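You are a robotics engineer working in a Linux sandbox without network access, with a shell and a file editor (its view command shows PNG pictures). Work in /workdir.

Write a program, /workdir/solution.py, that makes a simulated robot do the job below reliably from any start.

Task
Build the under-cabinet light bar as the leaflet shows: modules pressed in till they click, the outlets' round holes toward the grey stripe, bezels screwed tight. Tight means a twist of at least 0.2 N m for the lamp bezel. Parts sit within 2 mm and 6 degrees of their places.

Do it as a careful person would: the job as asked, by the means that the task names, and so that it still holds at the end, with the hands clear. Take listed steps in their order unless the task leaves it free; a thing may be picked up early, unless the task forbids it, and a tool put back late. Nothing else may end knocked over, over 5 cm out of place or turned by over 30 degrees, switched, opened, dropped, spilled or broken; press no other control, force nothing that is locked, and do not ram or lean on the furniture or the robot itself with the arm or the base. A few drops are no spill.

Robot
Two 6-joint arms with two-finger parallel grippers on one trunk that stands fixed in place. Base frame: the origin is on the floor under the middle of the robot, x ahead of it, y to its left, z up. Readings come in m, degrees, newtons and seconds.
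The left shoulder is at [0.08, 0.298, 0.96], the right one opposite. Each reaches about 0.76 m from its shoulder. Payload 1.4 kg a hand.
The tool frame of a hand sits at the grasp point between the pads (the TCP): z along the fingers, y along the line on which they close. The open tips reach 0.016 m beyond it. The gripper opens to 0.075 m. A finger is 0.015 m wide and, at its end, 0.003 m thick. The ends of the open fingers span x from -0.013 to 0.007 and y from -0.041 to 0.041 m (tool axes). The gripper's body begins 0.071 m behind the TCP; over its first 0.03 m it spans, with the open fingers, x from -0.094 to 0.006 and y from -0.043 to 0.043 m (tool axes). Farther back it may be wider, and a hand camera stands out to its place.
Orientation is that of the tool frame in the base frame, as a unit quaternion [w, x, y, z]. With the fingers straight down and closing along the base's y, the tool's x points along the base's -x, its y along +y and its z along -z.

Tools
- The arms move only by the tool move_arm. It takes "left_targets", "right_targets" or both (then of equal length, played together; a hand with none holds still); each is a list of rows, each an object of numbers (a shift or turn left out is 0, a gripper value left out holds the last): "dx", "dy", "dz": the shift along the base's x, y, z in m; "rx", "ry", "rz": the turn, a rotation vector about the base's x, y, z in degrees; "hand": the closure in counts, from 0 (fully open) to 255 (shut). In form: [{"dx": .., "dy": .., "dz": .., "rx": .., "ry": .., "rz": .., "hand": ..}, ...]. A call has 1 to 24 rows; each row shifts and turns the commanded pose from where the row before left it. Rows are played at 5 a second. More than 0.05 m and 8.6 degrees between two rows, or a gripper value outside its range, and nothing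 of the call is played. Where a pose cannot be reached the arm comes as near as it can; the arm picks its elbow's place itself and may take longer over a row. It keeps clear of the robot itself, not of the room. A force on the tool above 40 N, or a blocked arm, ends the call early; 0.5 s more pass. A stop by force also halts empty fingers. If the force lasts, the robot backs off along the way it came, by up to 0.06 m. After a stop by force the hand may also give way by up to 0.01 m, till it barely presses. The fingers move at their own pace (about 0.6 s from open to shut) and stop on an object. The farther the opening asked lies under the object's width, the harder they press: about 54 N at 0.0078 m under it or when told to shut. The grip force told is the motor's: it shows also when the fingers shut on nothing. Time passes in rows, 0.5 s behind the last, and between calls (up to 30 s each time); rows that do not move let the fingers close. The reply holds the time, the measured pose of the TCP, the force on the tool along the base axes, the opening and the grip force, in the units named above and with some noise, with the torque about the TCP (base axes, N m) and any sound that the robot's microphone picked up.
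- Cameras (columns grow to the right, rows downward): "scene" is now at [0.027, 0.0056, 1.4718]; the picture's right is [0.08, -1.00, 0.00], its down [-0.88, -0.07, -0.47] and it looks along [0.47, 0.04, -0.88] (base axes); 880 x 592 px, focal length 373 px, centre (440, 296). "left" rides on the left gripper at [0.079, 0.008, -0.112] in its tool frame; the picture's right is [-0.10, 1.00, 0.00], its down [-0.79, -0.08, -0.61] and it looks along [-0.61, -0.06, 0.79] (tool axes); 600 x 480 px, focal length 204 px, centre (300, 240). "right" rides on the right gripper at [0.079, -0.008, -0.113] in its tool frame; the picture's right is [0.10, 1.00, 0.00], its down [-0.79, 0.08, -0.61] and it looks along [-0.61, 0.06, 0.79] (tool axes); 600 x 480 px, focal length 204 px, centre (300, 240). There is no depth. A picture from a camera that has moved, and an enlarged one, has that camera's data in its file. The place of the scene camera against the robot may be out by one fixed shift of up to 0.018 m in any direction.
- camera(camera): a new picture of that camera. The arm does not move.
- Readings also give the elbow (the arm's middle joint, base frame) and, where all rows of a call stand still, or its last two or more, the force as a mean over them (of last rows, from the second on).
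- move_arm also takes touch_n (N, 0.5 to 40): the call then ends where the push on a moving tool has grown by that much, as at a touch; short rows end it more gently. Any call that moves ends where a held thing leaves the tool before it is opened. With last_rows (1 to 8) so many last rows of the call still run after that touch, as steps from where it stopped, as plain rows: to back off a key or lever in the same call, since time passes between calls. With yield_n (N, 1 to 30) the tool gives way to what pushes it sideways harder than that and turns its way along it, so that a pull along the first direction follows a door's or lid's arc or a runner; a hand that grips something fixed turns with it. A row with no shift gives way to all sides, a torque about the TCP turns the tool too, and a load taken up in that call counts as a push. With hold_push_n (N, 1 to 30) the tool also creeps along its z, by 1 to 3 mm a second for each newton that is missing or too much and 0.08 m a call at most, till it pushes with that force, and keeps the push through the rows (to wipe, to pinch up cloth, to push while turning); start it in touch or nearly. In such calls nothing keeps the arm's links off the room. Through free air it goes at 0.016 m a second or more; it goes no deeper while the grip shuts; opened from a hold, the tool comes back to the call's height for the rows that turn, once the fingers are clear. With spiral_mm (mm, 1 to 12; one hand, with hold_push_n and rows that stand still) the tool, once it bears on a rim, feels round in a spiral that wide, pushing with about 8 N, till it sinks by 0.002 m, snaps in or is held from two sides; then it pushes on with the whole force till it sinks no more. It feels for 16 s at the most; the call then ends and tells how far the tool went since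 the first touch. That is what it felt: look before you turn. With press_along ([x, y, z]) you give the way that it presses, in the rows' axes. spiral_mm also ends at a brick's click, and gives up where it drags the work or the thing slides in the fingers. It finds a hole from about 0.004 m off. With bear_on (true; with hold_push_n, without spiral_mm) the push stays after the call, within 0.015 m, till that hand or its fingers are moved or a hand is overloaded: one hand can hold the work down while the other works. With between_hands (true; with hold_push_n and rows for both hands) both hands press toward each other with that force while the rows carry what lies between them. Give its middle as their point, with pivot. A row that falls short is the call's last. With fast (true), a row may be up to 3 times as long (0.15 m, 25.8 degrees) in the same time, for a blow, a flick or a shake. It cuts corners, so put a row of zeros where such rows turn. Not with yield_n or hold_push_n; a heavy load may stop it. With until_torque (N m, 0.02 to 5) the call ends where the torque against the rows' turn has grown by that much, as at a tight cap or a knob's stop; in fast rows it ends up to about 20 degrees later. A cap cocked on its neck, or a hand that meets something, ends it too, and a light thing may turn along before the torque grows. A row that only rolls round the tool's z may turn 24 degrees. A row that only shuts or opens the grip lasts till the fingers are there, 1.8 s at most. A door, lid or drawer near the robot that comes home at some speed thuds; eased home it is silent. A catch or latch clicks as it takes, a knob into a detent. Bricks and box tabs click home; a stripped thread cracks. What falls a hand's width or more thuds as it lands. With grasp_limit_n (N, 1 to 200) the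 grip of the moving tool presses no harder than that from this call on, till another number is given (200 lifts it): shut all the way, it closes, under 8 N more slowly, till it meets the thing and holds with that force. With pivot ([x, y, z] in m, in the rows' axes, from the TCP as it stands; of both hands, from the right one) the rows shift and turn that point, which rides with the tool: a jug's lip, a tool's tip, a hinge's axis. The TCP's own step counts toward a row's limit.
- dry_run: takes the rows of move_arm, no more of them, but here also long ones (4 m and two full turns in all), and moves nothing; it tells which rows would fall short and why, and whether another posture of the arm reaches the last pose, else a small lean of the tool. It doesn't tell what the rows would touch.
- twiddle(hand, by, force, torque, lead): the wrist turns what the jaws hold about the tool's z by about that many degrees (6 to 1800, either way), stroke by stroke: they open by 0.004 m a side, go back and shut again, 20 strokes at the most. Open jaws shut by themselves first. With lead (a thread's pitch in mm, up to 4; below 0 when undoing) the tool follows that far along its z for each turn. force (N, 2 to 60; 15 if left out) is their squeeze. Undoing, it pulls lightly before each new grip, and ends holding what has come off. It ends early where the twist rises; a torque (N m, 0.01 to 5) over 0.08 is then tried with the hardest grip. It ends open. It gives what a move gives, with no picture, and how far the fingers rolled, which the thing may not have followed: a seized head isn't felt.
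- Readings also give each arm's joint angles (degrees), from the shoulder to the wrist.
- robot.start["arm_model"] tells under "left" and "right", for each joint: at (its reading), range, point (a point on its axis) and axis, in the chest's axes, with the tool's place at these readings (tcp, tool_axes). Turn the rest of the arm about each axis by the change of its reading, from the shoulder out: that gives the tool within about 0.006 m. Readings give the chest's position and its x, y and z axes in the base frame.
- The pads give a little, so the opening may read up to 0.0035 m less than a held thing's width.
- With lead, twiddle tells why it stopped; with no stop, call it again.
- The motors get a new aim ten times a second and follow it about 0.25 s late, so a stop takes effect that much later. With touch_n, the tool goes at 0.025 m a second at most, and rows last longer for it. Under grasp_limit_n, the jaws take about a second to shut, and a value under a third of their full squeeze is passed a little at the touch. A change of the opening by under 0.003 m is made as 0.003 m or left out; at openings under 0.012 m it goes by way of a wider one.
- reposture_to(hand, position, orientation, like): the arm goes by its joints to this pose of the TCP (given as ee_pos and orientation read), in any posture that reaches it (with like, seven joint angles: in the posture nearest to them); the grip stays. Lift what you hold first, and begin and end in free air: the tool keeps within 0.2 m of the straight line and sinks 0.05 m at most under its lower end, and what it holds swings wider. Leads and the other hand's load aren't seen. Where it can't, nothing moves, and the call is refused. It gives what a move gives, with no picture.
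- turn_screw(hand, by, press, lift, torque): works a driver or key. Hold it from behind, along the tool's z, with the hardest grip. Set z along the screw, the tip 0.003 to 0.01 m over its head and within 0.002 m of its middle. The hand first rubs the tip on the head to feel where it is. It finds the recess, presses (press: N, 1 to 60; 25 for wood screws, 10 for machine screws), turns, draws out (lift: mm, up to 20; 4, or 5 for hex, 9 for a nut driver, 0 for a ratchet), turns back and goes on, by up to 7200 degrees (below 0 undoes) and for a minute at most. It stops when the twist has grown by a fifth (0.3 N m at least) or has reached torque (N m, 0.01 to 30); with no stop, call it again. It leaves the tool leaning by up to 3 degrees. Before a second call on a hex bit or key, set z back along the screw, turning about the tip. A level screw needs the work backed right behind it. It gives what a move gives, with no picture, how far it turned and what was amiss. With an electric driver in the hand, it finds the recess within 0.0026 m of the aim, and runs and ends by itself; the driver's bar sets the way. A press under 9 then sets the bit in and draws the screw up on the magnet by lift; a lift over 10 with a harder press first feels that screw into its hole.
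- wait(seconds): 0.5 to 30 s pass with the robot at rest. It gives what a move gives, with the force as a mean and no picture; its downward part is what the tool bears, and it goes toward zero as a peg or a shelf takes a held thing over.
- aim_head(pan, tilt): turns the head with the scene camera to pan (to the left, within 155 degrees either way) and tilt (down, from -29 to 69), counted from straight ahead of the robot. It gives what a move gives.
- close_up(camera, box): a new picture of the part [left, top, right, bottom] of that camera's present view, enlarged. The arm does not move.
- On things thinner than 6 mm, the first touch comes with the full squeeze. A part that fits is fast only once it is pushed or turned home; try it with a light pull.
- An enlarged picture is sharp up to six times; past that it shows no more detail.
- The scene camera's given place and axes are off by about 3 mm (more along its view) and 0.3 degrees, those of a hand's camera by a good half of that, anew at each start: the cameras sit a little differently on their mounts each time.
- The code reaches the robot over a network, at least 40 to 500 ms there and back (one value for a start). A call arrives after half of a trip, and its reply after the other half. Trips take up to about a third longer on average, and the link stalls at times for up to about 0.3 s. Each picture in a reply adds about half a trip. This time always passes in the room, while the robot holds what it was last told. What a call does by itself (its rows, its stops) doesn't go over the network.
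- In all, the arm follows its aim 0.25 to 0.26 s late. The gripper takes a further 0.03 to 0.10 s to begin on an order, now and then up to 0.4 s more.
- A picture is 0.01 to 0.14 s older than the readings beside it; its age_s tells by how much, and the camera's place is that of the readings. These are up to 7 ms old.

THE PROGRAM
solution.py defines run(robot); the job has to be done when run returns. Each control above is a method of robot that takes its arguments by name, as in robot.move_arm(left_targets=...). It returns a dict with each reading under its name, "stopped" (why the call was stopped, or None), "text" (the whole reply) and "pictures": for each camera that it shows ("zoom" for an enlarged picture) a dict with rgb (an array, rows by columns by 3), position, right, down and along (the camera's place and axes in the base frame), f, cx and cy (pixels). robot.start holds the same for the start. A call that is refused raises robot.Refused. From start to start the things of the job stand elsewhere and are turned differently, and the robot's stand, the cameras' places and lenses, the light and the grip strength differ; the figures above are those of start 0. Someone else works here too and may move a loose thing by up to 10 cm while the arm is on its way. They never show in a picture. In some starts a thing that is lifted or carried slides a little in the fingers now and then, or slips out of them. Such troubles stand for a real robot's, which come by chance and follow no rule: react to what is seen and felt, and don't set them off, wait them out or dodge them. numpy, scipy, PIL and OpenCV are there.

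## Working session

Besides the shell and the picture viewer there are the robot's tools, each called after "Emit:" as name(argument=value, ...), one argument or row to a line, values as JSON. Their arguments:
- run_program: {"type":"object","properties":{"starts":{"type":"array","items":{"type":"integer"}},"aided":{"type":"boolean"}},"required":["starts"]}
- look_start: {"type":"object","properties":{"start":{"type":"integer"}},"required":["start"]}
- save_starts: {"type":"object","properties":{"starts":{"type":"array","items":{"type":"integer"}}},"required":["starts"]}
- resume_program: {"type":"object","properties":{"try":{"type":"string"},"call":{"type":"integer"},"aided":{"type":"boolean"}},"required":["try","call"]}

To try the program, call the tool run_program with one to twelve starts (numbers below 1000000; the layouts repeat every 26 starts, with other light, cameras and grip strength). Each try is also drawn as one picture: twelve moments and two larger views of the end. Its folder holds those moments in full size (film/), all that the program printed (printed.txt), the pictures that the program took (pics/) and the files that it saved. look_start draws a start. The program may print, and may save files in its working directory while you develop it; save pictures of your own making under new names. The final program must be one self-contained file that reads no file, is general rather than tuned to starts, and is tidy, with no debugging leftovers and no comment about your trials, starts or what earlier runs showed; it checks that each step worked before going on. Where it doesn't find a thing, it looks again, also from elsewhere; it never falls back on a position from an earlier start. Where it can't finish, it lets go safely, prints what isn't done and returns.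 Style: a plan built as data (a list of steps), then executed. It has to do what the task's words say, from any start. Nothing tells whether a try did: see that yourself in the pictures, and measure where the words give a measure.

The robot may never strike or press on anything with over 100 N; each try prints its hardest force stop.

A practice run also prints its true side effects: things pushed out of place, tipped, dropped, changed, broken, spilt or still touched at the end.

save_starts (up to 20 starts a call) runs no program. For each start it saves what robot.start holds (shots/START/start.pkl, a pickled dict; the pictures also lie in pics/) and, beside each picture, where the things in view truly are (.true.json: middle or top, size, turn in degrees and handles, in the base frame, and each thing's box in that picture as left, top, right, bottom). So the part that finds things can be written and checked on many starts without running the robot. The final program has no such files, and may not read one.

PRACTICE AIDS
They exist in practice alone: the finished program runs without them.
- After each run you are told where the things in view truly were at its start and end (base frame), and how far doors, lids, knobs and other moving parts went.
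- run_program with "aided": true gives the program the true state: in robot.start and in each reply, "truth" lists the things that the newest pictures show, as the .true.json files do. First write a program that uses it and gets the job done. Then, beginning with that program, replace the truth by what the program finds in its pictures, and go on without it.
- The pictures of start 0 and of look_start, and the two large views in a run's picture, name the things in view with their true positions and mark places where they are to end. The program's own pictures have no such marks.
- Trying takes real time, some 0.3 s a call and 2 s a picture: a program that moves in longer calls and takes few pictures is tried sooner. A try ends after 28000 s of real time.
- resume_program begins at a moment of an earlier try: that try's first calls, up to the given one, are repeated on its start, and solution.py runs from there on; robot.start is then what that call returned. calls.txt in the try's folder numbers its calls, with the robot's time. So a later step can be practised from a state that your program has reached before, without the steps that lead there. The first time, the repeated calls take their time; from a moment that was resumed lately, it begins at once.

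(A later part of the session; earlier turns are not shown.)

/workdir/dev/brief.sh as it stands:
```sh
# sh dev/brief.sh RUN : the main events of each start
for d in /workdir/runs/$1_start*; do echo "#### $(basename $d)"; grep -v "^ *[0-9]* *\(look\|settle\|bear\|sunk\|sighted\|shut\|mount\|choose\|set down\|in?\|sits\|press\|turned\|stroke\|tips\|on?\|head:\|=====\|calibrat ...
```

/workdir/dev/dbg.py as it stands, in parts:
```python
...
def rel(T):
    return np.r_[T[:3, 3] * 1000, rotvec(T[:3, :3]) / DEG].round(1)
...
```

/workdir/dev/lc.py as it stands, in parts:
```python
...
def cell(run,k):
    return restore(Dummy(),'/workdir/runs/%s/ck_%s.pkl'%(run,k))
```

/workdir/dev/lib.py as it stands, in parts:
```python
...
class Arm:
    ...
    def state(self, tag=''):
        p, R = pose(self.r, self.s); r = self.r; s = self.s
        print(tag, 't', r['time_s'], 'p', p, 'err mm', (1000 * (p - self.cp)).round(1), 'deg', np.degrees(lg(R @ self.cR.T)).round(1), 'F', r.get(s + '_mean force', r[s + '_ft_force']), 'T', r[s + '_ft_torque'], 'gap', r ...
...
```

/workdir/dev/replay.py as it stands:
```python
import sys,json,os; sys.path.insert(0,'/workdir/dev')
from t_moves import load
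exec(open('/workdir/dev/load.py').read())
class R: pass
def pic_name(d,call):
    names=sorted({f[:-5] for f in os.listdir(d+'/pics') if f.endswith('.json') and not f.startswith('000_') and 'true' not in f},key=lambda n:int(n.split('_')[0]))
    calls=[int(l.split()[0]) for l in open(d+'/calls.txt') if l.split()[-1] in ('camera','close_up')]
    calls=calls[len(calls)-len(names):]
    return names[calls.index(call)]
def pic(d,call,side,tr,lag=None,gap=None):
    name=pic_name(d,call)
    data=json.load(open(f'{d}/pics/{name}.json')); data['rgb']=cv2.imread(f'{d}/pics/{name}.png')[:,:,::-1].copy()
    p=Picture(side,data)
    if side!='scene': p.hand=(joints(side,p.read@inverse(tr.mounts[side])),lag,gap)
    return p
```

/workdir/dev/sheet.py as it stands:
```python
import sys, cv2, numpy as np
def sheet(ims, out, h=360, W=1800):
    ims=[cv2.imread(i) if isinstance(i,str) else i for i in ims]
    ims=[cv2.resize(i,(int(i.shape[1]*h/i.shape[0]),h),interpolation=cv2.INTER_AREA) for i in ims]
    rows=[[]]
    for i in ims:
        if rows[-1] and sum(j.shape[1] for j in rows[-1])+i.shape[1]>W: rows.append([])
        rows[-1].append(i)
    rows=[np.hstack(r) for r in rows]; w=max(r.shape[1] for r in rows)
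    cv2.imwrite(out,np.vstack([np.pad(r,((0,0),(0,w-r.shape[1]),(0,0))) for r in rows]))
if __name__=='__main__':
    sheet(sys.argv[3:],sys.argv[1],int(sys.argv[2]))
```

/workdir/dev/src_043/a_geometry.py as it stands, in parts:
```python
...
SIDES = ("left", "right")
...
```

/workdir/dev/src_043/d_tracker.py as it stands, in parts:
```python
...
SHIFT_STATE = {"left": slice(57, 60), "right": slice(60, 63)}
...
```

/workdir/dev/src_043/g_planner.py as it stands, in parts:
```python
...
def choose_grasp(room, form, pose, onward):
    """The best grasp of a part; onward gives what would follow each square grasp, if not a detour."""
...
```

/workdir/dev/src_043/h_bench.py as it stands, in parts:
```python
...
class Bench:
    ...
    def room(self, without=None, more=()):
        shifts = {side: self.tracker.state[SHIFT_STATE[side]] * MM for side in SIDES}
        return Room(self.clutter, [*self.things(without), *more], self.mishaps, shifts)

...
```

Emit:
run_program(
  starts=[13,14,15,16],
)

```text
start 13: the program ran to its end; ended at 360 s after 227 calls; force stops 0; side effects: none; picture: runs/043_start13/film.png
truly, at the start (base frame, m): reflector middle [0.465, 0.32, 0.746], turned 111.0 degrees; frosted lens middle [0.346, 0.037, 0.746], turned -43.0 degrees; reflector middle [0.45, 0.077, 0.746], turned 88.0 degrees; frosted lens middle [0.428, -0.03, 0.746], turned 156.0 degrees; reflector middle [0.437, 0.17, 0.746], turned 180.0 degrees; frosted lens middle [0.373, -0.229, 0.746], turned -12.0 degrees; end cover middle [0.724, -0.131, 0.755], turned -8.0 degrees; end cover middle [0.669, 0.358, 0.755], turned 63.0 degrees; lamp module middle [0.367, 0.161, 0.75], turned -91.0 degrees; lamp bezel middle [0.687, 0.23, 0.759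], turned -72.0 degrees; lamp module middle [0.435, 0.398, 0.75], turned -66.0 degrees; lamp bezel middle [0.7, 0.141, 0.759], turned -93.0 degrees; lamp module middle [0.376, 0.31, 0.75], turned -153.0 degrees; lamp bezel middle [0.696, 0.047, 0.759], turned -110.0 degrees; outlet module middle [0.546, -0.213, 0.756], turned -55.0 degrees; outlet module middle [0.673, -0.037, 0.756], turned -25.0 degrees
truly, at the end (base frame, m): reflector middle [0.465, 0.32, 0.746], turned 111.0 degrees; frosted lens middle [0.346, 0.037, 0.746], turned -43.0 degrees; reflector middle [0.45, 0.077, 0.746], turned 88.0 degrees; frosted lens middle [0.428, -0.03, 0.746], turned 156.0 degrees; reflector middle [0.437, 0.17, 0.746], turned 180.0 degrees; frosted lens middle [0.373, -0.229, 0.746], turned -12.0 degrees; end cover middle [0.725, -0.035, 0.755], turned -8.0 degrees; end cover middle [0.574, 0.294, 0.758], turned 90.0 degrees; lamp module middle [0.367, 0.161, 0.75], turned -91.0 degrees; lamp bezel middle [0.687, 0.23, 0.759], turned -72.0 degrees; lamp module middle [0.435, 0.398, 0.75], turned -66.0 degrees; lamp bezel middle [0.7, 0.141, 0.759], turned -93.0 degrees; lamp module middle [0.376, 0.31, 0.75], turned -153.0 degrees; lamp bezel middle [0.696, 0.047, 0.759], turned -110.0 degrees; outlet module middle [0.546, -0.213, 0.756], turned -55.0 degrees; outlet module middle [0.673, -0.037, 0.756], turned -25.0 degrees

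start 14: the program ran to its end; ended at 1925 s after 1223 calls; force stops 0; side effects: none; picture: runs/043_start14/film.png
truly, at the start (base frame, m): reflector middle [0.446, -0.065, 0.746], turned 114.0 degrees; frosted lens middle [0.439, -0.206, 0.746], turned -10.0 degrees; reflector middle [0.356, -0.185, 0.746], turned 137.0 degrees; frosted lens middle [0.499, -0.422, 0.746], turned 99.0 degrees; reflector middle [0.429, -0.324, 0.746], turned 91.0 degrees; frosted lens middle [0.424, -0.413, 0.746], turned -145.0 degrees; end cover middle [0.269, -0.241, 0.755], turned 149.0 degrees; end cover middle [0.487, 0.235, 0.755], turned -80.0 degrees; lamp module middle [0.414, 0.127, 0.75], turned 133.0 degrees; lamp bezel middle [0.639, 0.143, 0.759], turned 122.0 degrees; lamp module middle [0.368, -0.095, 0.75], turned 45.0 degrees; lamp bezel middle [0.649, 0.017, 0.759], turned -30.0 degrees; lamp module middle [0.275, -0.011, 0.75], turned 9.0 degrees; lamp bezel middle [0.61, -0.366, 0.759], turned 54.0 degrees; outlet module middle [0.641, -0.228, 0.756], turned -111.0 degrees; outlet module middle [0.632, -0.154, 0.756], turned 130.0 degrees
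truly, at the end (base frame, m): frosted lens middle [0.526, 0.095, 0.802], turned 60.0 degrees; frosted lens middle [0.522, -0.25, 0.802], turned 132.0 degrees; reflector middle [0.522, -0.25, 0.795], turned 101.0 degrees; frosted lens middle [0.524, -0.078, 0.802], turned -107.0 degrees; end cover middle [0.522, -0.301, 0.758], turned -91.0 degrees; end cover middle [0.527, 0.146, 0.758], turned 89.0 degrees; lamp bezel middle [0.526, 0.094, 0.793], turned 124.0 degrees; lamp module middle [0.522, -0.25, 0.784], turned 23.0 degrees; lamp bezel middle [0.521, -0.25, 0.793], turned -45.0 degrees; lamp bezel middle [0.524, -0.078, 0.793], turned 94.0 degrees; outlet module middle [0.525, 0.032, 0.768], turned -91.0 degrees; outlet module middle [0.524, -0.016, 0.768], turned -90.0 degrees; charger module middle [0.523, -0.14, 0.768], turned 89.0 degrees; switch module middle [0.522, -0.188, 0.768], turned 89.0 degrees; blue border tile middle [0.437, 0.473, 0.745], turned 2.0 degrees; yellow border tile middle [0.437, 0.417, 0.745], turned -1.0 degrees

start 15: the program ran to its end; ended at 1817 s after 1149 calls; force stops 0; side effects: none; picture: runs/043_start15/film.png
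truly, at the start (base frame, m): reflector middle [0.42, -0.045, 0.746], turned -87.0 degrees; frosted lens middle [0.548, -0.263, 0.746], turned 139.0 degrees; reflector middle [0.36, 0.397, 0.746], turned -170.0 degrees; frosted lens middle [0.683, -0.197, 0.746], turned 28.0 degrees; reflector middle [0.396, 0.094, 0.746], turned -145.0 degrees; frosted lens middle [0.349, -0.047, 0.746], turned -92.0 degrees; end cover middle [0.676, -0.322, 0.755], turned -145.0 degrees; end cover middle [0.43, 0.302, 0.755], turned -87.0 degrees; lamp module middle [0.314, 0.065, 0.75], turned 11.0 degrees; lamp bezel middle [0.624, 0.268, 0.759], turned -109.0 degrees; lamp module middle [0.669, 0.346, 0.75], turned 153.0 degrees; lamp bezel middle [0.408, 0.201, 0.759], turned 36.0 degrees; lamp module middle [0.536, 0.343, 0.75], turned -56.0 degrees; lamp bezel middle [0.627, -0.016, 0.759], turned 105.0 degrees; outlet module middle [0.329, -0.177, 0.756], turned -40.0 degrees; outlet module middle [0.507, -0.332, 0.756], turned 160.0 degrees
truly, at the end (base frame, m): reflector middle [0.523, -0.151, 0.795], turned -95.0 degrees; frosted lens middle [0.525, 0.021, 0.802], turned 168.0 degrees; frosted lens middle [0.524, -0.151, 0.802], turned 33.0 degrees; frosted lens middle [0.527, 0.193, 0.802], turned -52.0 degrees; end cover middle [0.522, -0.203, 0.758], turned -91.0 degrees; end cover middle [0.527, 0.245, 0.758], turned 89.0 degrees; lamp module middle [0.523, -0.151, 0.784], turned -18.0 degrees; lamp bezel middle [0.524, 0.021, 0.793], turned -131.0 degrees; lamp bezel middle [0.526, 0.193, 0.793], turned 38.0 degrees; lamp bezel middle [0.523, -0.151, 0.793], turned 119.0 degrees; outlet module middle [0.526, 0.131, 0.768], turned -91.0 degrees; outlet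 module middle [0.525, 0.083, 0.768], turned -91.0 degrees; charger module middle [0.524, -0.041, 0.768], turned 91.0 degrees; switch module middle [0.523, -0.089, 0.768], turned -90.0 degrees; blue border tile middle [0.437, 0.573, 0.745], turned 2.0 degrees; yellow border tile middle [0.437, 0.517, 0.745], turned -1.0 degrees

start 16: the program ran to its end; ended at 2355 s after 1353 calls; force stops 0; side effects: none; picture: runs/043_start16/film.png
truly, at the start (base frame, m): reflector middle [0.41, 0.297, 0.746], turned 35.0 degrees; frosted lens middle [0.372, -0.026, 0.746], turned -2.0 degrees; reflector middle [0.288, 0.317, 0.746], turned 121.0 degrees; frosted lens middle [0.422, 0.104, 0.746], turned -20.0 degrees; reflector middle [0.402, -0.137, 0.746], turned 139.0 degrees; frosted lens middle [0.49, -0.208, 0.746], turned 140.0 degrees; end cover middle [0.398, -0.213, 0.755], turned 106.0 degrees; end cover middle [0.321, 0.441, 0.755], turned -9.0 degrees; lamp module middle [0.415, 0.226, 0.75], turned -55.0 degrees; lamp bezel middle [0.572, 0.428, 0.759], turned 84.0 degrees; lamp module middle [0.721, 0.416, 0.75], turned -17.0 degrees; lamp bezel middle [0.661, 0.18, 0.759], turned -96.0 degrees; lamp module middle [0.632, 0.023, 0.75], turned 89.0 degrees; lamp bezel middle [0.306, 0.212, 0.759], turned 12.0 degrees; outlet module middle [0.673, -0.041, 0.756], turned 71.0 degrees; outlet module middle [0.659, 0.085, 0.756], turned -154.0 degrees
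truly, at the end (base frame, m): frosted lens middle [0.527, 0.121, 0.802], turned 29.0 degrees; frosted lens middle [0.527, 0.293, 0.802], turned 12.0 degrees; frosted lens middle [0.527, -0.051, 0.802], turned 150.0 degrees; end cover middle [0.527, 0.345, 0.758], turned 90.0 degrees; end cover middle [0.526, -0.102, 0.758], turned -90.0 degrees; lamp bezel middle [0.526, 0.294, 0.793], turned 76.0 degrees; lamp bezel middle [0.526, -0.05, 0.793], turned -122.0 degrees; lamp bezel middle [0.526, 0.122, 0.793], turned 32.0 degrees; outlet module middle [0.526, 0.184, 0.768], turned -90.0 degrees; outlet module middle [0.526, 0.232, 0.768], turned -90.0 degrees; charger module middle [0.526, 0.06, 0.768], turned 91.0 degrees; switch module middle [0.526, 0.012, 0.768], turned -90.0 degrees; blue border tile middle [0.437, 0.561, 0.745], turned -2.0 degrees; yellow border tile middle [0.438, 0.505, 0.745], turned 0.0 degrees; yellow border tile middle [0.437, 0.617, 0.745], turned -1.0 degrees; blue border tile middle [0.437, 0.673, 0.745], turned 2.0 degrees
```

```bash
cd /workdir; sh dev/brief.sh 043 200 | grep -v "stray?\|examine\|  far 0\|line up\|pinched" | cut -c1-220
```

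```text
#### 043_start13
  30 survey 20 cover(725,-131) cover(668,358) outlet(674,-36) outlet(546,-212)? usb(791,-264) switch(343,-116) lamp(375,310) lamp(367,160) lamp(435,398) reflector(437,170) reflector(449,77) reflector(
  91 far bezel [696.1  48. ] 11.431019882098099 [4, 30]
right end cover: the cover isn't where it was
 119 survey 18 cover(726,-35)! outlet(674,-37) outlet(546,-213)? usb(790,-265) switch(343,-116) lamp(367,160) lamp(376,310) lamp(436,397) reflector(438,169) reflector(465,319) reflector(450,76) lens(3
 119 far bezel [696.3  46.6] 12.776158016801705 [8, 8]
right end cover: the cover is out of reach
 138 survey 19 cover(726,-36) outlet(674,-37) outlet(546,-213)? usb(790,-265) switch(343,-117) lamp(368,160) lamp(436,397) lamp(376,310) reflector(438,169) reflector(450,76) reflector(466,319) lens(34
 138 far bezel [696.3  46.5] 13.033090789048991 [8, 8]
right end cover: the cover is out of reach
 146 survey 19 cover(726,-36) outlet(674,-37) outlet(546,-213)? usb(790,-265) switch(343,-117) lamp(368,160) lamp(436,397) lamp(376,310) reflector(438,169) reflector(450,76) reflector(466,319) lens(34
 146 far bezel [696.3  46.5] 13.054308970344081 [4, 10]
right end cover: the cover is out of reach
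 154 survey 19 cover(726,-36) outlet(674,-37) outlet(546,-213)? usb(790,-265) switch(343,-117) lamp(368,160) lamp(436,397) lamp(376,310) reflector(438,169) reflector(450,76) reflector(466,319) lens(34
 154 far bezel [696.3  46.5] 13.066443982439797 [8, 8]
right end cover: the cover is out of reach
 162 survey 19 cover(726,-36) outlet(674,-37) outlet(546,-213)? usb(790,-265) switch(343,-117) lamp(368,160) lamp(436,397) lamp(376,310) reflector(438,169) reflector(450,76) reflector(466,319) lens(34
 162 far bezel [696.3  46.5] 13.07341526427809 [10, 8]
right end cover: the cover is out of reach
 170 survey 19 cover(726,-36) outlet(674,-37) outlet(546,-213)? usb(790,-265) switch(343,-117) lamp(368,160) lamp(436,397) lamp(376,310) reflector(438,169) reflector(450,76) reflector(466,319) lens(34
right end cover: the cover is out of reach
 178 survey 19 cover(726,-36) outlet(674,-37) outlet(546,-213)? usb(790,-265) switch(343,-117) lamp(368,160) lamp(436,397) lamp(376,310) reflector(438,169) reflector(450,76) reflector(466,319) lens(34
right end cover: the cover is out of reach
 186 survey 19 cover(726,-36) outlet(674,-37) outlet(546,-213)? usb(790,-265) switch(343,-117) lamp(368,160) lamp(436,397) lamp(376,310) reflector(438,169) reflector(450,76) reflector(466,319) lens(34
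right end cover: the cover is out of reach
 194 survey 19 cover(726,-36) outlet(674,-37) outlet(546,-213)? usb(790,-265) switch(343,-117) lamp(368,160) lamp(436,397) lamp(376,310) reflector(438,169) reflector(450,76) reflector(466,319) lens(34
right end cover: the cover is out of reach
 202 survey 19 cover(726,-36) outlet(674,-37) outlet(546,-213)? usb(789,-265) switch(343,-117) lamp(368,160) lamp(436,397) lamp(376,310) reflector(438,169) reflector(450,76) reflector(466,319) lens(34
right end cover: the cover is out of reach
 210 survey 19 cover(726,-36) outlet(674,-37) outlet(546,-213)? usb(790,-265) switch(343,-117) lamp(368,160) lamp(436,397) lamp(376,310) reflector(438,169) reflector(450,76) reflector(466,319) lens(34
right end cover: the cover is out of reach
 218 survey 19 cover(726,-36) outlet(674,-37) outlet(546,-213)? usb(790,-265) switch(343,-117) lamp(368,160) lamp(436,397) lamp(376,310) reflector(438,169) reflector(450,76) reflector(466,319) lens(34
right end cover: the cover is out of reach
 226 survey 19 cover(726,-36) outlet(674,-37) outlet(546,-213)? usb(789,-265) switch(343,-117) lamp(368,160) lamp(436,397) lamp(376,310) reflector(438,169) reflector(450,76) reflector(466,319) lens(34
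right end cover: the cover is out of reach
 227 GAVE UP
0:37@30 1:122@91 t1:152@108 t2:184@126 t3:206@138 t4:220@146 t5:233@154 t6:245@162 t7:258@170 t8:270@178 t9:283@186 t10:296@194 t11:309@202 t12:322@210 t13:334@218 t14:347@226 
#### 043_start14
  30 survey 18 cover(487,235)? cover(268,-242) outlet(640,-227) outlet(632,-154) usb(357,-278) switch(290,-356) lamp(275,-11) lamp(413,126) lamp(368,-95) reflector(356,-185) reflector(446,-65) reflect
left end cover: the cover isn't where it was
  45 survey 18 cover(269,-241) cover(537,249)! outlet(641,-228) outlet(632,-154) usb(357,-278) switch(290,-356) lamp(275,-11) lamp(413,126) lamp(369,-95) reflector(356,-185) reflector(446,-65) reflect
1223 FINISHED
0:38@30 t1:56@34 1:214@139 2:365@252 3:413@290 4:578@398 5:626@435 6:706@492 7:760@531 8:818@572 9:866@611 10:922@651 11:972@688 12:1016@723 13:1097@775 14:1168@823 15:1237@871 16:1446@982 17:1654@1088 18:1915@1218 
#### 043_start15
  30 survey 18 cover(429,302)? cover(676,-321)? outlet(506,-331) outlet(328,-176) usb(434,-286) switch(249,-230) lamp(314,65) lamp(669,346) lamp(536,344) reflector(418,-44) reflector(394,93) reflector
 394 gather bezel [626.5 -16.3] 1.1345916077286722 5.654619627489562
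left lamp: the lamp isn't where it was
 438 survey 12 lamp(314,66) lamp(668,345) lamp(461,344)! reflector(419,-44) reflector(359,397) reflector(395,94) lens(348,-46) lens(683,-195) lens(547,-262) bezel(310,162) bezel(407,201) bezel(624,269
1149 FINISHED
0:36@30 1:196@138 2:282@197 3:342@236 4:440@301 5:491@337 6:574@394 t1:629@426 7:711@482 8:762@521 9:822@562 10:870@598 11:912@633 12:964@671 13:1040@723 14:1110@771 15:1173@817 16:1385@926 17:1583@1031 18:1804@1144 
#### 043_start16
  30 survey 18 cover(398,-211) cover(321,440) outlet(674,-40) outlet(659,84) usb(565,-178) switch(294,73) lamp(723,416) lamp(414,225) lamp(633,23) reflector(402,-137) reflector(287,316) reflector(410,
  30 far lamp [723.5 416.4] 1005.5000094732246 [166, 190]
  41   sweep [712.8 462.1 754.1 -13.3 -59.8 144.4] [-25.4 -54.4  -0. ]
  47   swept from [-1.7  0.  -0. ]
  50   swept to [ 3.   5.4 -5.2  0.  -0.5 -0.1] [9.0, 0.7, -4.3]
  73 survey 18 cover(398,-211) cover(315,-95) outlet(673,-40) outlet(659,84) usb(565,-178) switch(295,73) lamp(696,358) lamp(415,225) lamp(632,23) reflector(402,-137) reflector(288,316) reflector(410,
left end cover: the cover isn't where it was
  91 survey 18 cover(398,-211) cover(227,-124)! outlet(673,-40) outlet(659,84) usb(565,-178) switch(295,73) lamp(696,358) lamp(415,225) lamp(632,23) reflector(402,-137) reflector(288,316) reflector(41
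left end cover: the cover doesn't go into its seat
 289 survey 18 cover(431,380) cover(227,-124)! outlet(673,-40) outlet(659,85) usb(565,-178) switch(295,73) lamp(415,226) lamp(696,359) lamp(632,23) reflector(401,-137) reflector(288,317) reflector(410
1353 FINISHED
0:41@30 t1:154@78 t2:440@269 1:522@323 2:667@399 3:766@457 4:898@531 5:968@577 6:1074@641 7:1129@678 8:1194@723 9:1254@765 10:1302@799 11:1351@833 12:1403@867 13:1488@919 14:1566@968 15:1643@1016 16:1876@1124 17:2093@122
```

View /workdir/runs/043_start13/film.png

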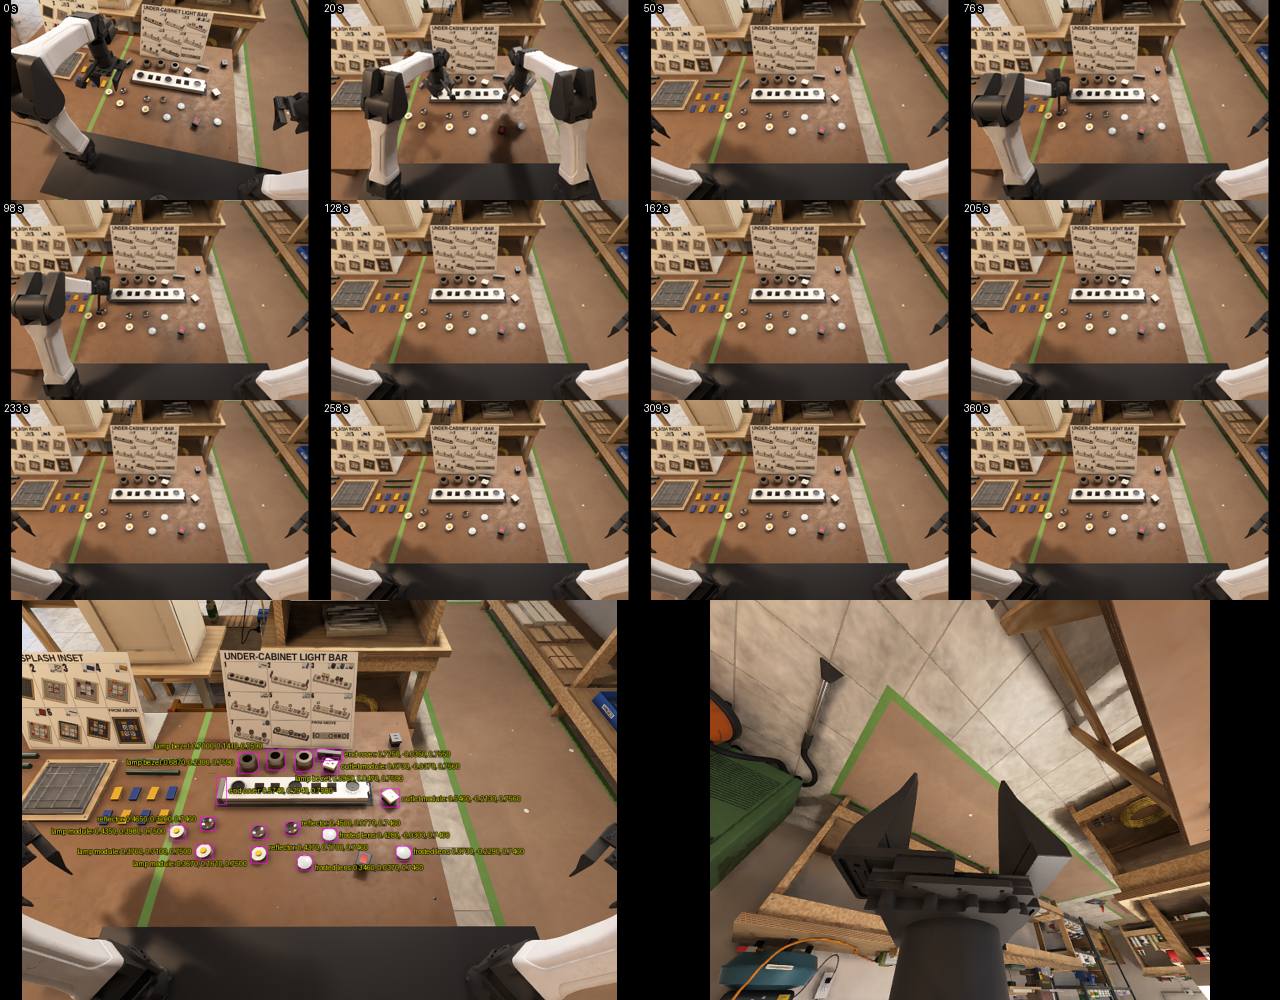

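```bash
cd /workdir; ls runs/043_start13/fits; sed -n 1,140p runs/043_start13/out.txt | cut -c1-420 | grep -v "stray?"; cat dev/lc.py
```

```text
0030_survey.jpg
0035_look.jpg
0038_look.jpg
0042_look.jpg
0047_look.jpg
0060_look.jpg
0066_look.jpg
0075_look.jpg
0081_look.jpg
0087_look.jpg
0091_look.jpg
0098_look.jpg
0103_look.jpg
0108_look.jpg
0119_survey.jpg
0126_look.jpg
0138_survey.jpg
0146_survey.jpg
0154_survey.jpg
0162_survey.jpg
0170_survey.jpg
0178_survey.jpg
0186_survey.jpg
0194_survey.jpg
0202_survey.jpg
0210_survey.jpg
0218_survey.jpg
0226_survey.jpg
  23 calibrated {'left': np.int64(6), 'right': np.int64(6)} [575.3  70.6   0.1] [  2.1  -7.6 -11.4   0.4   0.    0.1]
  30 head: bar 0.95 0.95 [575.3  70.5  -0. ] [575.3  70.5  -0. ]
  30 survey 20 cover(725,-131) cover(668,358) outlet(674,-36) outlet(546,-212)? usb(791,-264) switch(343,-116) lamp(375,310) lamp(367,160) lamp(435,398) reflector(437,170) reflector(449,77) reflector(464,320) lens(428,-28) lens(346,37) lens(373,-229) bezel(696,47) bezel(686,229) bezel(700,141)
  30 CKPT 0 t=37
  30 ===== left end cover
  30 choose cover [668.8 358.3 -26.8] left [ 2.3 36.   0.  39.   0.   0. ]
  35   look 0.78 [ 1.6  1.7 -0.   0.   0.   0.1] bar 0.80 [575.5  70.4  -0.1]
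  35   sighted cover [ 1.6  1.7 -0.   0.   0.   0.1] facing 2.56
  35   settle [-0.7 -0.7 15.6]
  36   settle [ 1.5  0.1 -0.1]
  38   look 0.67 [ 1.4  1.4 -0.   0.  -0.   0.1]
  38   settle [0.9 1.1 2.1]
  39   settle [-0.3  0.6 -0.5]
  40   shut 14.8
  42   look 0.91 [-0.6  0.2  0.6  0.1  0.   0.1]
  42   mount cost 2.3 of 9.7 held [ 0.4 -0.1  1.6  0.1 -0.2 -0. ]
  47   look 0.81 [-0.2  0.1  0.4 -0.3 -0.1  0.2] bar 0.79 [575.5  70.2  -0.1]
  48   settle [-0.4  0.5  1.8]
  50   bear [-11.1  -1.9  28.1  -0.   -7.1  -0.3] [-0.  -1.8 -3. ]
  51   bear [ 0.2 -1.9 28.   0.  -8.1 -0.3] [ 1.6 -1.8 -3. ]
  52   bear [ 0.5 -1.9 28.1  0.1 -8.1 -0.3] [ 2.3 -1.8 -3. ]
  53   bear [ 0.8 -1.9 28.5  0.1 -8.2 -0.3] [ 3.  -1.8 -3. ]
  54   bear [ 2.7 -1.9 28.8  0.1 -8.4 -0.3] [ 3.7 -1.8 -3. ]
  55   bear [ 4.5 -1.9 29.4  0.1 -8.6 -0.3] [ 4.4 -1.8 -3. ]
  56   bear [ 3.6 -1.8 29.1  0.2 -1.9 -0.3] [-0.  -1.8 -3. ]
  57   sunk [ 3.4 -0.3 28.8  0.4 -1.6 -0.1] 0.0
  60   look 0.63 [ 0.1  0.1  1.4 -0.1 -2.   0.2] bar 0.79 [575.8  70.1  -0.1]
  60   in? [ 4.8  0.1 32.   0.7 -3.7 -0.4]
  66   far 0.78 0.78 jump 0.0
  66   look 0.69 [ 0.2  0.1  2.3 -0.3 -3.3  0.2] bar 0.78 [575.9  70.6  -0.1]
  67   settle [-1.2  0.7 -1.1]
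  69   bear [-11.6  -1.7  24.9  -0.5  -6.6  -0.4] [-0.  -1.8 -3. ]
  70   bear [-1.5 -1.8 18.5 -0.4 -6.7 -0.3] [ 1.6 -1.8 -3. ]
  71   bear [-1.7 -2.  16.4 -0.4  0.4 -0.2] [-0.  -1.8 -3. ]
  72   sunk [-1.7 -0.2 10.3 -0.1  0.5  0.1] 0.0
  75   look 0.73 [-0.6  0.3  3.2  0.1 -3.8  0.2] bar 0.80 [575.   70.3  -0.2]
  75   in? [-1.1  0.6 12.8  0.2 -0.2  0. ]
  81   look 0.65 [-0.3  1.8 -1.8  1.  -0.2  0.1] bar 0.82 [575.3  70.1  -0. ]
  81   sits [-0.3  1.8  0.2  1.  -0.2  0.1]
  87   look 0.74 [-0.5  1.8 -1.7  0.5  0.  -0. ] bar 0.83 [576.   70.5   0.1]
  87   sits [-0.5  1.8  0.3  0.5  0.  -0. ]
  91   look 0.63 [-0.   1.1 -2.   1.4  0.3  0.1] bar 0.96 [576.   69.9   0.1]
  91   sits [-0.   1.1 -0.   1.4  0.3  0.1]
  91 CKPT 1 t=122
  91 ===== right end cover
  91 far bezel [696.1  48. ] 11.431019882098099 [4, 30]
  91 choose cover [ 725.1 -131.1  -98.2] right [ 17.8  75.  142.5  55.5 -11.7   0. ]
  98   look 0.50 [ -1.1 -13.   -0.    0.   -0.    6.3] bar 0.71 [576.8  71.    0.1]
  98   sighted cover [ -1.1 -13.   -0.    0.   -0.    6.3] facing -0.32
  98 choose cover [ 712.4 -128.2  -91.9] right [ 17.4  75.  142.5  54.  -11.7   0. ]
 103   look 0.48 [-5.7 10.7  0.   0.   0.   0.8] bar 0.65 [576.   70.5  -0. ]
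 103   sighted cover [-5.7 10.7  0.  -0.   0.   0.8] facing -0.51
 103 choose cover [ 723.2 -122.9  -91.1] right [ 18.4  75.  135.   55.5 -11.7   0. ]
 108   look 0.29 [0.1 0.1 0.  0.  0.  0.1] bar 0.92 [575.8  69.9  -0. ]
right end cover: the cover isn't where it was
 108 CKPT t1 t=152
 119 head: bar 0.93 0.93 [575.7  69.8  -0.1] [575.7  69.8  -0.1]
 119 survey 18 cover(726,-35)! outlet(674,-37) outlet(546,-213)? usb(790,-265) switch(343,-116) lamp(367,160) lamp(376,310) lamp(436,397) reflector(438,169) reflector(465,319) reflector(450,76) lens(346,37) lens(372,-229) lens(428,-29) bezel(696,46) bezel(687,229) bezel(701,140)
 119 ===== right end cover
 119 far bezel [696.3  46.6] 12.776158016801705 [8, 8]
 119 choose cover [726.3 -35.5 -98.2] left [1020.4   36.     0.    36.     0.     0. ]
 124   examine cover [726.3 -35.5 -98.2] 0.00 0.59 70.1
 124   examine cover [742.8 -23.  150. ] 0.44 0.22 -16.1
 124   examine cover on end [ 727.4  -24.7 -118. ] 0.44 0.30 -4.7
 124   examine cover on its other end [719.6  -9.5 150. ] 0.50 0.26 -10.8
 124   examine cover on its back [691.  -46.7 148. ] 0.41 0.25 -34.6
 124   examine cover on its face [734.1 -25.4 -30. ] 0.45 0.46 33.4
 124   examine cover upside down [762.1 -34.  -30. ] 0.31 0.16 -38.9
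 126   look 0.69 [-0.4  0.2  0.   0.  -0.  -0.4] bar 0.85 [575.8  69.5  -0.1]
 126   sighted cover [-0.4  0.2  0.  -0.  -0.  -0.4] facing 0.95
 126 choose cover [724.9 -34.7 -97.6] left [1020.4   36.     0.    36.     0.     0. ]
right end cover: the cover is out of reach
 126 CKPT t2 t=184
 138 head: bar 0.93 0.93 [575.8  69.5  -0.1] [575.8  69.5  -0.1]
 138 survey 19 cover(726,-36) outlet(674,-37) outlet(546,-213)? usb(790,-265) switch(343,-117) lamp(368,160) lamp(436,397) lamp(376,310) reflector(438,169) reflector(450,76) reflector(466,319) lens(346,37) lens(373,-229) lens(428,-29) bezel(696,46) bezel(687,229) bezel(701,139)
 138 ===== right end cover
 138 far bezel [696.3  46.5] 13.033090789048991 [8, 8]
 138 choose cover [726.3 -36.5 -98.2] left [1020.4   36.     0.    36.     0.     0. ]
right end cover: the cover is out of reach
 138 CKPT t3 t=206
 146 head: bar 0.93 0.93 [575.8  69.5  -0.1] [575.8  69.5  -0.1]
 146 survey 19 cover(726,-36) outlet(674,-37) outlet(546,-213)? usb(790,-265) switch(343,-117) lamp(368,160) lamp(436,397) lamp(376,310) reflector(438,169) reflector(450,76) reflector(466,319) lens(346,37) lens(373,-229) lens(428,-29) bezel(696,46) bezel(687,229) bezel(701,139)
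 146 ===== right end cover
 146 far bezel [696.3  46.5] 13.054308970344081 [4, 10]
 146 choose cover [726.3 -36.5 -98.2] left [1021.   36.    0.   36.    0.    0.]
right end cover: the cover is out of reach
 146 CKPT t4 t=220
 154 head: bar 0.93 0.93 [575.8  69.5  -0.1] [575.8  69.5  -0.1]
 154 survey 19 cover(726,-36) outlet(674,-37) outlet(546,-213)? usb(790,-265) switch(343,-117) lamp(368,160) lamp(436,397) lamp(376,310) reflector(438,169) reflector(450,76) reflector(466,319) lens(346,37) lens(373,-229) lens(428,-29) bezel(696,46) bezel(687,229) bezel(701,139)
 154 ===== right end cover
 154 far bezel [696.3  46.5] 13.066443982439797 [8, 8]
 154 choose cover [726.4 -36.5 -98.2] left [1020.5   36.     0.    36.     0.     0. ]
right end cover: the cover is out of reach
 154 CKPT t5 t=233
 162 head: bar 0.93 0.93 [575.8  69.5  -0.1] [575.8  69.5  -0.1]
 162 survey 19 cover(726,-36) outlet(674,-37) outlet(546,-213)? usb(790,-265) switch(343,-117) lamp(368,160) lamp(436,397) lamp(376,310) reflector(438,169) reflector(450,76) reflector(466,319) lens(346,37) lens(373,-229) lens(428,-29) bezel(696,46) bezel(687,229) bezel(701,139)
 162 ===== right end cover
 162 far bezel [696.3  46.5] 13.07341526427809 [10, 8]
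 162 choose cover [726.4 -36.5 -98.2] left [1020.5   36.     0.    36.     0.     0. ]
right end cover: the cover is out of reach
 162 CKPT t6 t=245
 170 head: bar 0.93 0.93 [575.8  69.5  -0.1] [575.8  69.5  -0.1]
 170 survey 19 cover(726,-36) outlet(674,-37) outlet(546,-213)? usb(790,-265) switch(343,-117) lamp(368,160) lamp(436,397) lamp(376,310) reflector(438,169) reflector(450,76) reflector(466,319) lens(346,37) lens(373,-229) lens(428,-29) bezel(696,46) bezel(687,229) bezel(701,139)
 170 ===== right end cover
 170 choose cover [726.4 -36.5 -98.2] right [1014.7   36.   180.    24.     0.     0. ]
right end cover: the cover is out of reach
 170 CKPT t7 t=258
 178 head: bar 0.93 0.93 [575.8  69.5  -0.1] [575.8  69.5  -0.1]
 178 survey 19 cover(726,-36) outlet(674,-37) outlet(546,-213)? usb(790,-265) switch(343,-117) lamp(368,160) lamp(436,397) lamp(376,310) reflector(438,169) reflector(450,76) reflector(466,319) lens(346,37) lens(373,-229) lens(428,-29) bezel(696,46) bezel(687,229) bezel(701,139)
 178 ===== right end cover
 178 choose cover [726.4 -36.5 -98.2] right [1014.7   36.   180.    24.     0.     0. ]
right end cover: the cover is out of reach
 178 CKPT t8 t=270
 186 head: bar 0.93 0.93 [575.8  69.5  -0.1] [575.8  69.5  -0.1]
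 186 survey 19 cover(726,-36) outlet(674,-37) outlet(546,-213)? usb(790,-265) switch(343,-117) lamp(368,160) lamp(436,397) lamp(376,310) reflector(438,169) reflector(450,76) reflector(466,319) lens(346,37) lens(373,-229) lens(428,-29) bezel(696,46) bezel(687,229) bezel(701,139)
 186 ===== right end cover
 186 choose cover [726.4 -36.5 -98.2] right [1014.7   36.   180.    24.     0.     0. ]
right end cover: the cover is out of reach
 186 CKPT t9 t=283
 194 head: bar 0.93 0.93 [575.8  69.5  -0.1] [575.8  69.5  -0.1]
 194 survey 19 cover(726,-36) outlet(674,-37) outlet(546,-213)? usb(790,-265) switch(343,-117) lamp(368,160) lamp(436,397) lamp(376,310) reflector(438,169) reflector(450,76) reflector(466,319) lens(346,37) lens(373,-229) lens(428,-29) bezel(696,46) bezel(687,229) bezel(701,139)
 194 ===== right end cover
 194 choose cover [726.4 -36.5 -98.2] right [1014.7   36.   180.    24.     0.     0. ]
right end cover: the cover is out of reach
 194 CKPT t10 t=296
 202 head: bar 0.93 0.93 [575.8  69.5  -0.1] [575.8  69.5  -0.1]
 202 survey 19 cover(726,-36) outlet(674,-37) outlet(546,-213)? usb(789,-265) switch(343,-117) lamp(368,160) lamp(436,397) lamp(376,310) reflector(438,169) reflector(450,76) reflector(466,319) lens(346,37) lens(373,-229) lens(428,-29) bezel(696,46) bezel(687,229) bezel(701,139)
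 202 ===== right end cover
 202 choose cover [726.4 -36.5 -98.2] right [1014.7   36.   180.    24.     0.     0. ]
right end cover: the cover is out of reach
 202 CKPT t11 t=309
 210 head: bar 0.93 0.93 [575.8  69.5  -0.1] [575.8  69.5  -0.1]
 210 survey 19 cover(726,-36) outlet(674,-37) outlet(546,-213)? usb(790,-265) switch(343,-117) lamp(368,160) lamp(436,397) lamp(376,310) reflector(438,169) reflector(450,76) reflector(466,319) lens(346,37) lens(373,-229) lens(428,-29) bezel(696,46) bezel(687,229) bezel(701,139)
 210 ===== right end cover
 210 choose cover [726.4 -36.5 -98.2] right [1014.7   36.   180.    24.     0.     0. ]
right end cover: the cover is out of reach
 210 CKPT t12 t=322
 218 head: bar 0.93 0.93 [575.8  69.5  -0.1] [575.8  69.5  -0.1]
 218 survey 19 cover(726,-36) outlet(674,-37) outlet(546,-213)? usb(790,-265) switch(343,-117) lamp(368,160) lamp(436,397) lamp(376,310) reflector(438,169) reflector(450,76) reflector(466,319) lens(346,37) lens(373,-229) lens(428,-29) bezel(696,46) bezel(687,229) bezel(701,139)
 218 ===== right end cover
import sys; sys.path.insert(0,'/workdir/dev')
exec(open('/workdir/dev/replay.py').read())
class Dummy:
    Refused=KeyError
    start=None
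def cell(run,k):
    return restore(Dummy(),'/workdir/runs/%s/ck_%s.pkl'%(run,k))
```

```bash
cd /workdir/runs/043_start13/fits; python /workdir/dev/sheet.py /tmp/s.png 420 0030_survey.jpg 0138_survey.jpg 0098_look.jpg 0126_look.jpg
```

```text
(no output)
```

View /tmp/s.png

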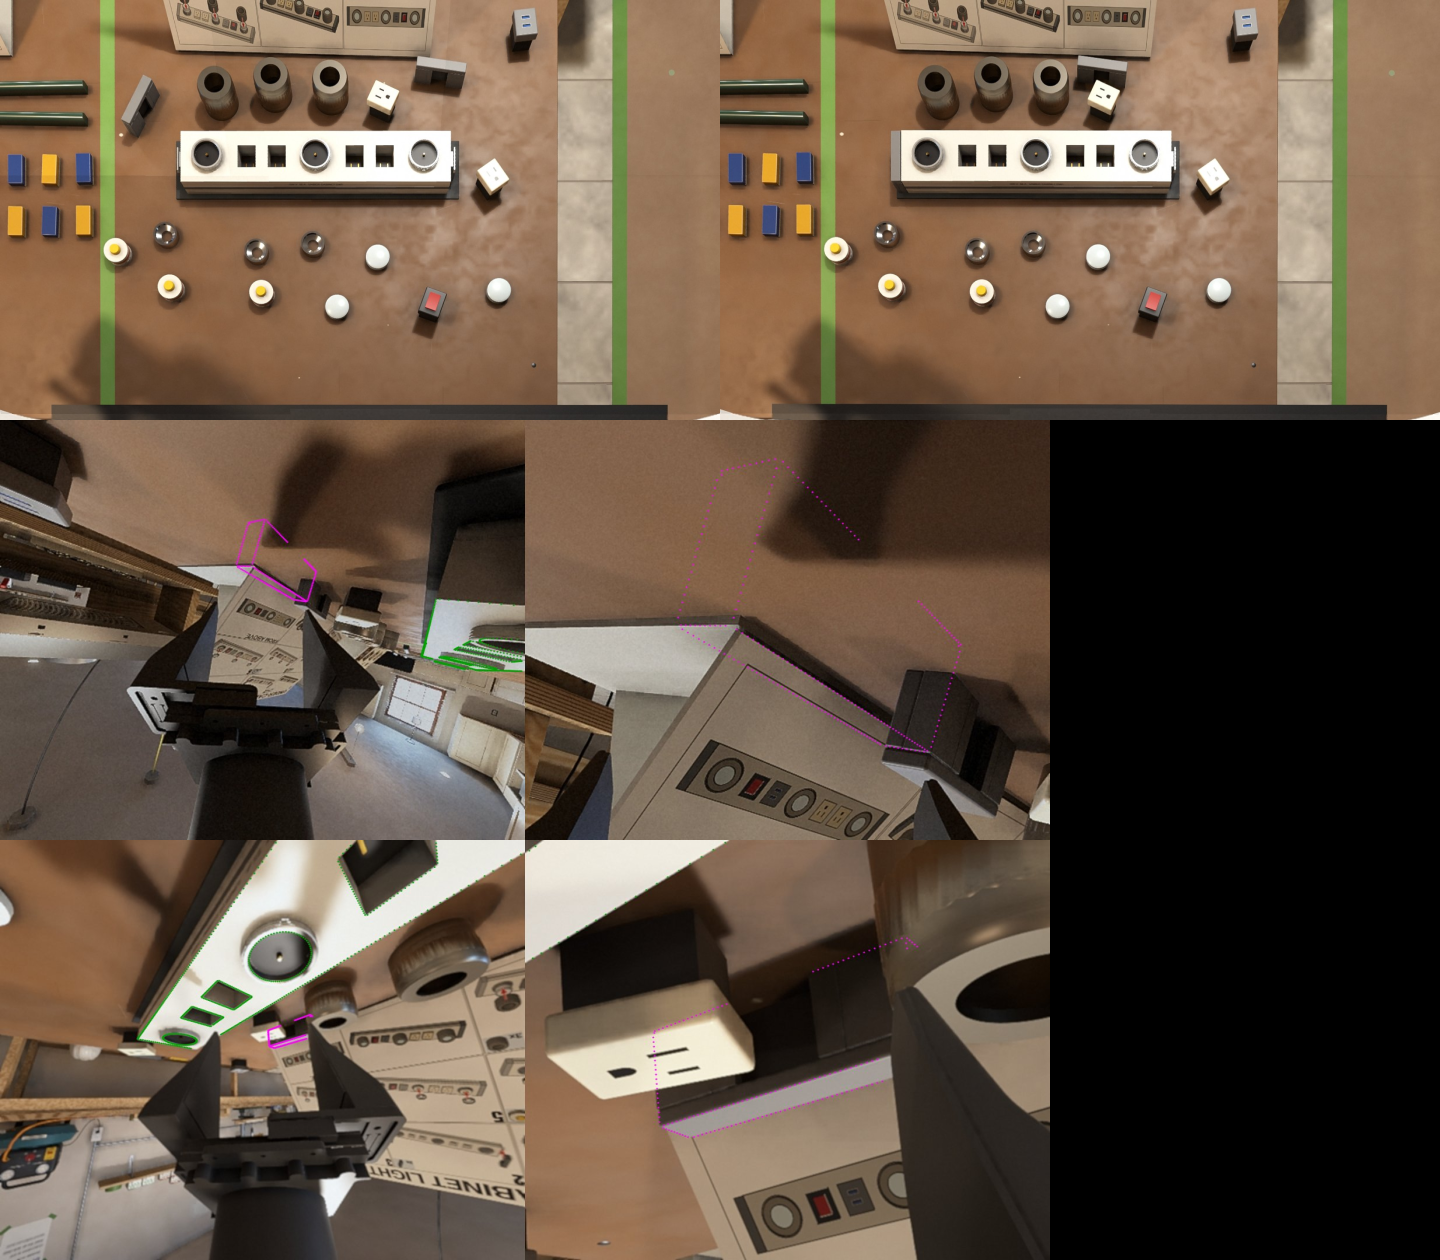

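```bash
cd /workdir; cat > /tmp/t1.py <<'EOF'
exec(open('/workdir/dev/lc.py').read())
c=cell('043_start13','t3')
c.parts[0].checked=True
print({s:c.tracker.state[SHIFT_STATE[s]] for s in SIDES})
anyhow=dict.fromkeys(SIDES,0)
cover=[p for p in c.parts if p.kind=='cover'][0]
near=[p for p in c.parts if p is not cover and p.near(cover,0.13)]
import itertools
for n in range(len(near)+1):
  for drop in itertools.combinations(near,n):
    keep_=c.parts; c.parts=[p for p in keep_ if p not in drop]
    g=choose_grasp(c.room(cover),'cover',cover.pose,anyhow); c.parts=keep_
    print([p.kind for p in drop], g)
for p in c.parts:
    print(p.kind, rel(p.pose)[[0,1,5]], choose_grasp(c.room(p),p.form,p.pose,anyhow))
print(c.leaflet)
EOF
python /tmp/t1.py; for r in 032 034 036 037 038 042 043; do for d in runs/${r}_start*; do echo "$d: $(grep -n "isn't where it was" $d/out.txt | cut -d: -f2 | tr '\n' ';')"; done; done
```

```text
{'left': array([ 7.7, -1.7, -0.2]), 'right': array([-9. ,  2.3,  3.8])}
[] Grasp(cost=np.float64(1013.3279862677939), side='right', opening=0.036000000000000004, heading=np.float64(180.0), tilt=np.float64(54.0), bank=0, short=0)
['outlet'] Grasp(cost=np.float64(20.182583825319746), side='right', opening=0.075, heading=np.float64(157.5), tilt=np.float64(54.0), bank=np.float64(-23.333333333333336), short=np.float64(18.0))
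['bezel'] Grasp(cost=np.float64(1013.3279862677939), side='right', opening=0.036000000000000004, heading=np.float64(180.0), tilt=np.float64(54.0), bank=0, short=0)
['outlet', 'bezel'] Grasp(cost=np.float64(20.182583825319746), side='right', opening=0.075, heading=np.float64(157.5), tilt=np.float64(54.0), bank=np.float64(-23.333333333333336), short=np.float64(18.0))
cover [726.3 -36.5 -98.2] Grasp(cost=np.float64(1013.3279862677939), side='right', opening=0.036000000000000004, heading=np.float64(180.0), tilt=np.float64(54.0), bank=0, short=0)
outlet [ 674.7  -37.8 -115.1] Grasp(cost=np.float64(14.669549959250883), side='right', opening=0.075, heading=np.float64(112.5), tilt=np.float64(55.5), bank=np.float64(0.0), short=np.float64(3.6666666666666665))
outlet [ 546.5 -213.8 -145.1] Grasp(cost=np.float64(0.0419798501011153), side='right', opening=0.056, heading=np.float64(180.0), tilt=np.float64(54.0), bank=0, short=0)
usb [ 790.9 -265.8    7.5] Grasp(cost=np.float64(33.024486742531344), side='right', opening=0.075, heading=np.float64(7.5), tilt=np.float64(61.5), bank=np.float64(-15.0), short=np.float64(11.0))
switch [ 343.1 -117.1  160.1] Grasp(cost=np.float64(0.09491342761387085), side='right', opening=0.056, heading=np.float64(270.0), tilt=np.float64(-12.0), bank=0, short=0)
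lamp [368.4 160.3   0. ] Grasp(cost=np.float64(0.001329842738519139), side='left', opening=0.054, heading=np.float64(340.0), tilt=np.float64(-12.0), bank=0, short=0)
lamp [436.5 397.9   0. ] Grasp(cost=np.float64(0.001642800012065493), side='left', opening=0.054, heading=np.float64(20.0), tilt=np.float64(-9.0), bank=0, short=0)
lamp [376.9 310.1   0. ] Grasp(cost=np.float64(0.000292062743128137), side='left', opening=0.054, heading=np.float64(0.0), tilt=np.float64(-12.0), bank=0, short=0)
reflector [438.1 169.8   0. ] Grasp(cost=np.float64(1.0388966040393963e-05), side='right', opening=0.054, heading=np.float64(50.0), tilt=np.float64(42.0), bank=0, short=0)
reflector [450.4  76.8   0. ] Grasp(cost=np.float64(3.2024438237096795e-07), side='left', opening=0.054, heading=np.float64(330.0), tilt=np.float64(0.0), bank=0, short=0)
reflector [466.3 319.2   0. ] Grasp(cost=np.float64(0.000668110742792834), side='left', opening=0.054, heading=np.float64(0.0), tilt=np.float64(-6.0), bank=0, short=0)
lens [346.5  37.3   0. ] Grasp(cost=np.float64(0.0001494776394210398), side='right', opening=0.054, heading=np.float64(50.0), tilt=np.float64(48.0), bank=0, short=0)
lens [ 373.3 -229.1    0. ] Grasp(cost=np.float64(0.0002530235574207249), side='right', opening=0.054, heading=np.float64(10.0), tilt=np.float64(-12.0), bank=0, short=0)
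lens [428.2 -29.4   0. ] Grasp(cost=np.float64(0.0003897473204258432), side='left', opening=0.054, heading=np.float64(320.0), tilt=np.float64(45.0), bank=0, short=0)
bezel [696.3  46.5   0. ] Grasp(cost=np.float64(4.4700006414422635), side='left', opening=0.07200000000000001, heading=np.float64(330.0), tilt=np.float64(51.0), bank=0, short=0)
bezel [687.8 229.4   0. ] Grasp(cost=np.float64(0.0010505859067723897), side='left', opening=0.07200000000000001, heading=np.float64(350.0), tilt=np.float64(39.0), bank=0, short=0)
bezel [701.4 140.    0. ] Grasp(cost=np.float64(0.40501112264515104), side='left', opening=0.07200000000000001, heading=np.float64(350.0), tilt=np.float64(45.0), bank=0, short=0)
[[ 1.   0.   0.   0.8]
 [-0.   1.   0.   0.1]
 [ 0.   0.   1.   0.7]
 [ 0.   0.   0.   1. ]]
runs/032_start1: 
runs/032_start4: 
runs/032_start5: 
runs/032_start9: 
runs/034_start10: second outlet;
runs/034_start11: 
runs/034_start6: 
runs/034_start8: left reflector;
runs/036_start36: USB module;
runs/036_start37: 
runs/036_start38: switch;
runs/036_start52: 
runs/037_start26: 
runs/037_start28: right reflector;
runs/037_start29: 
runs/037_start33: 
runs/038_start59: 
runs/038_start62: right end cover;switch;right bezel;right bezel;right bezel;right bezel;
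runs/038_start63: left lens;right lens;right lens;right lens;right lens;right lens;right lens;right lens;right lens;right lens;right lens;right lens;right lens;
runs/038_start64: 
runs/042_start62: 
runs/042_start63: 
runs/042_start83: 
runs/042_start90: 
runs/043_start13: right end cover;
runs/043_start14: left end cover;
runs/043_start15: left lamp;
runs/043_start16: left end cover;
```

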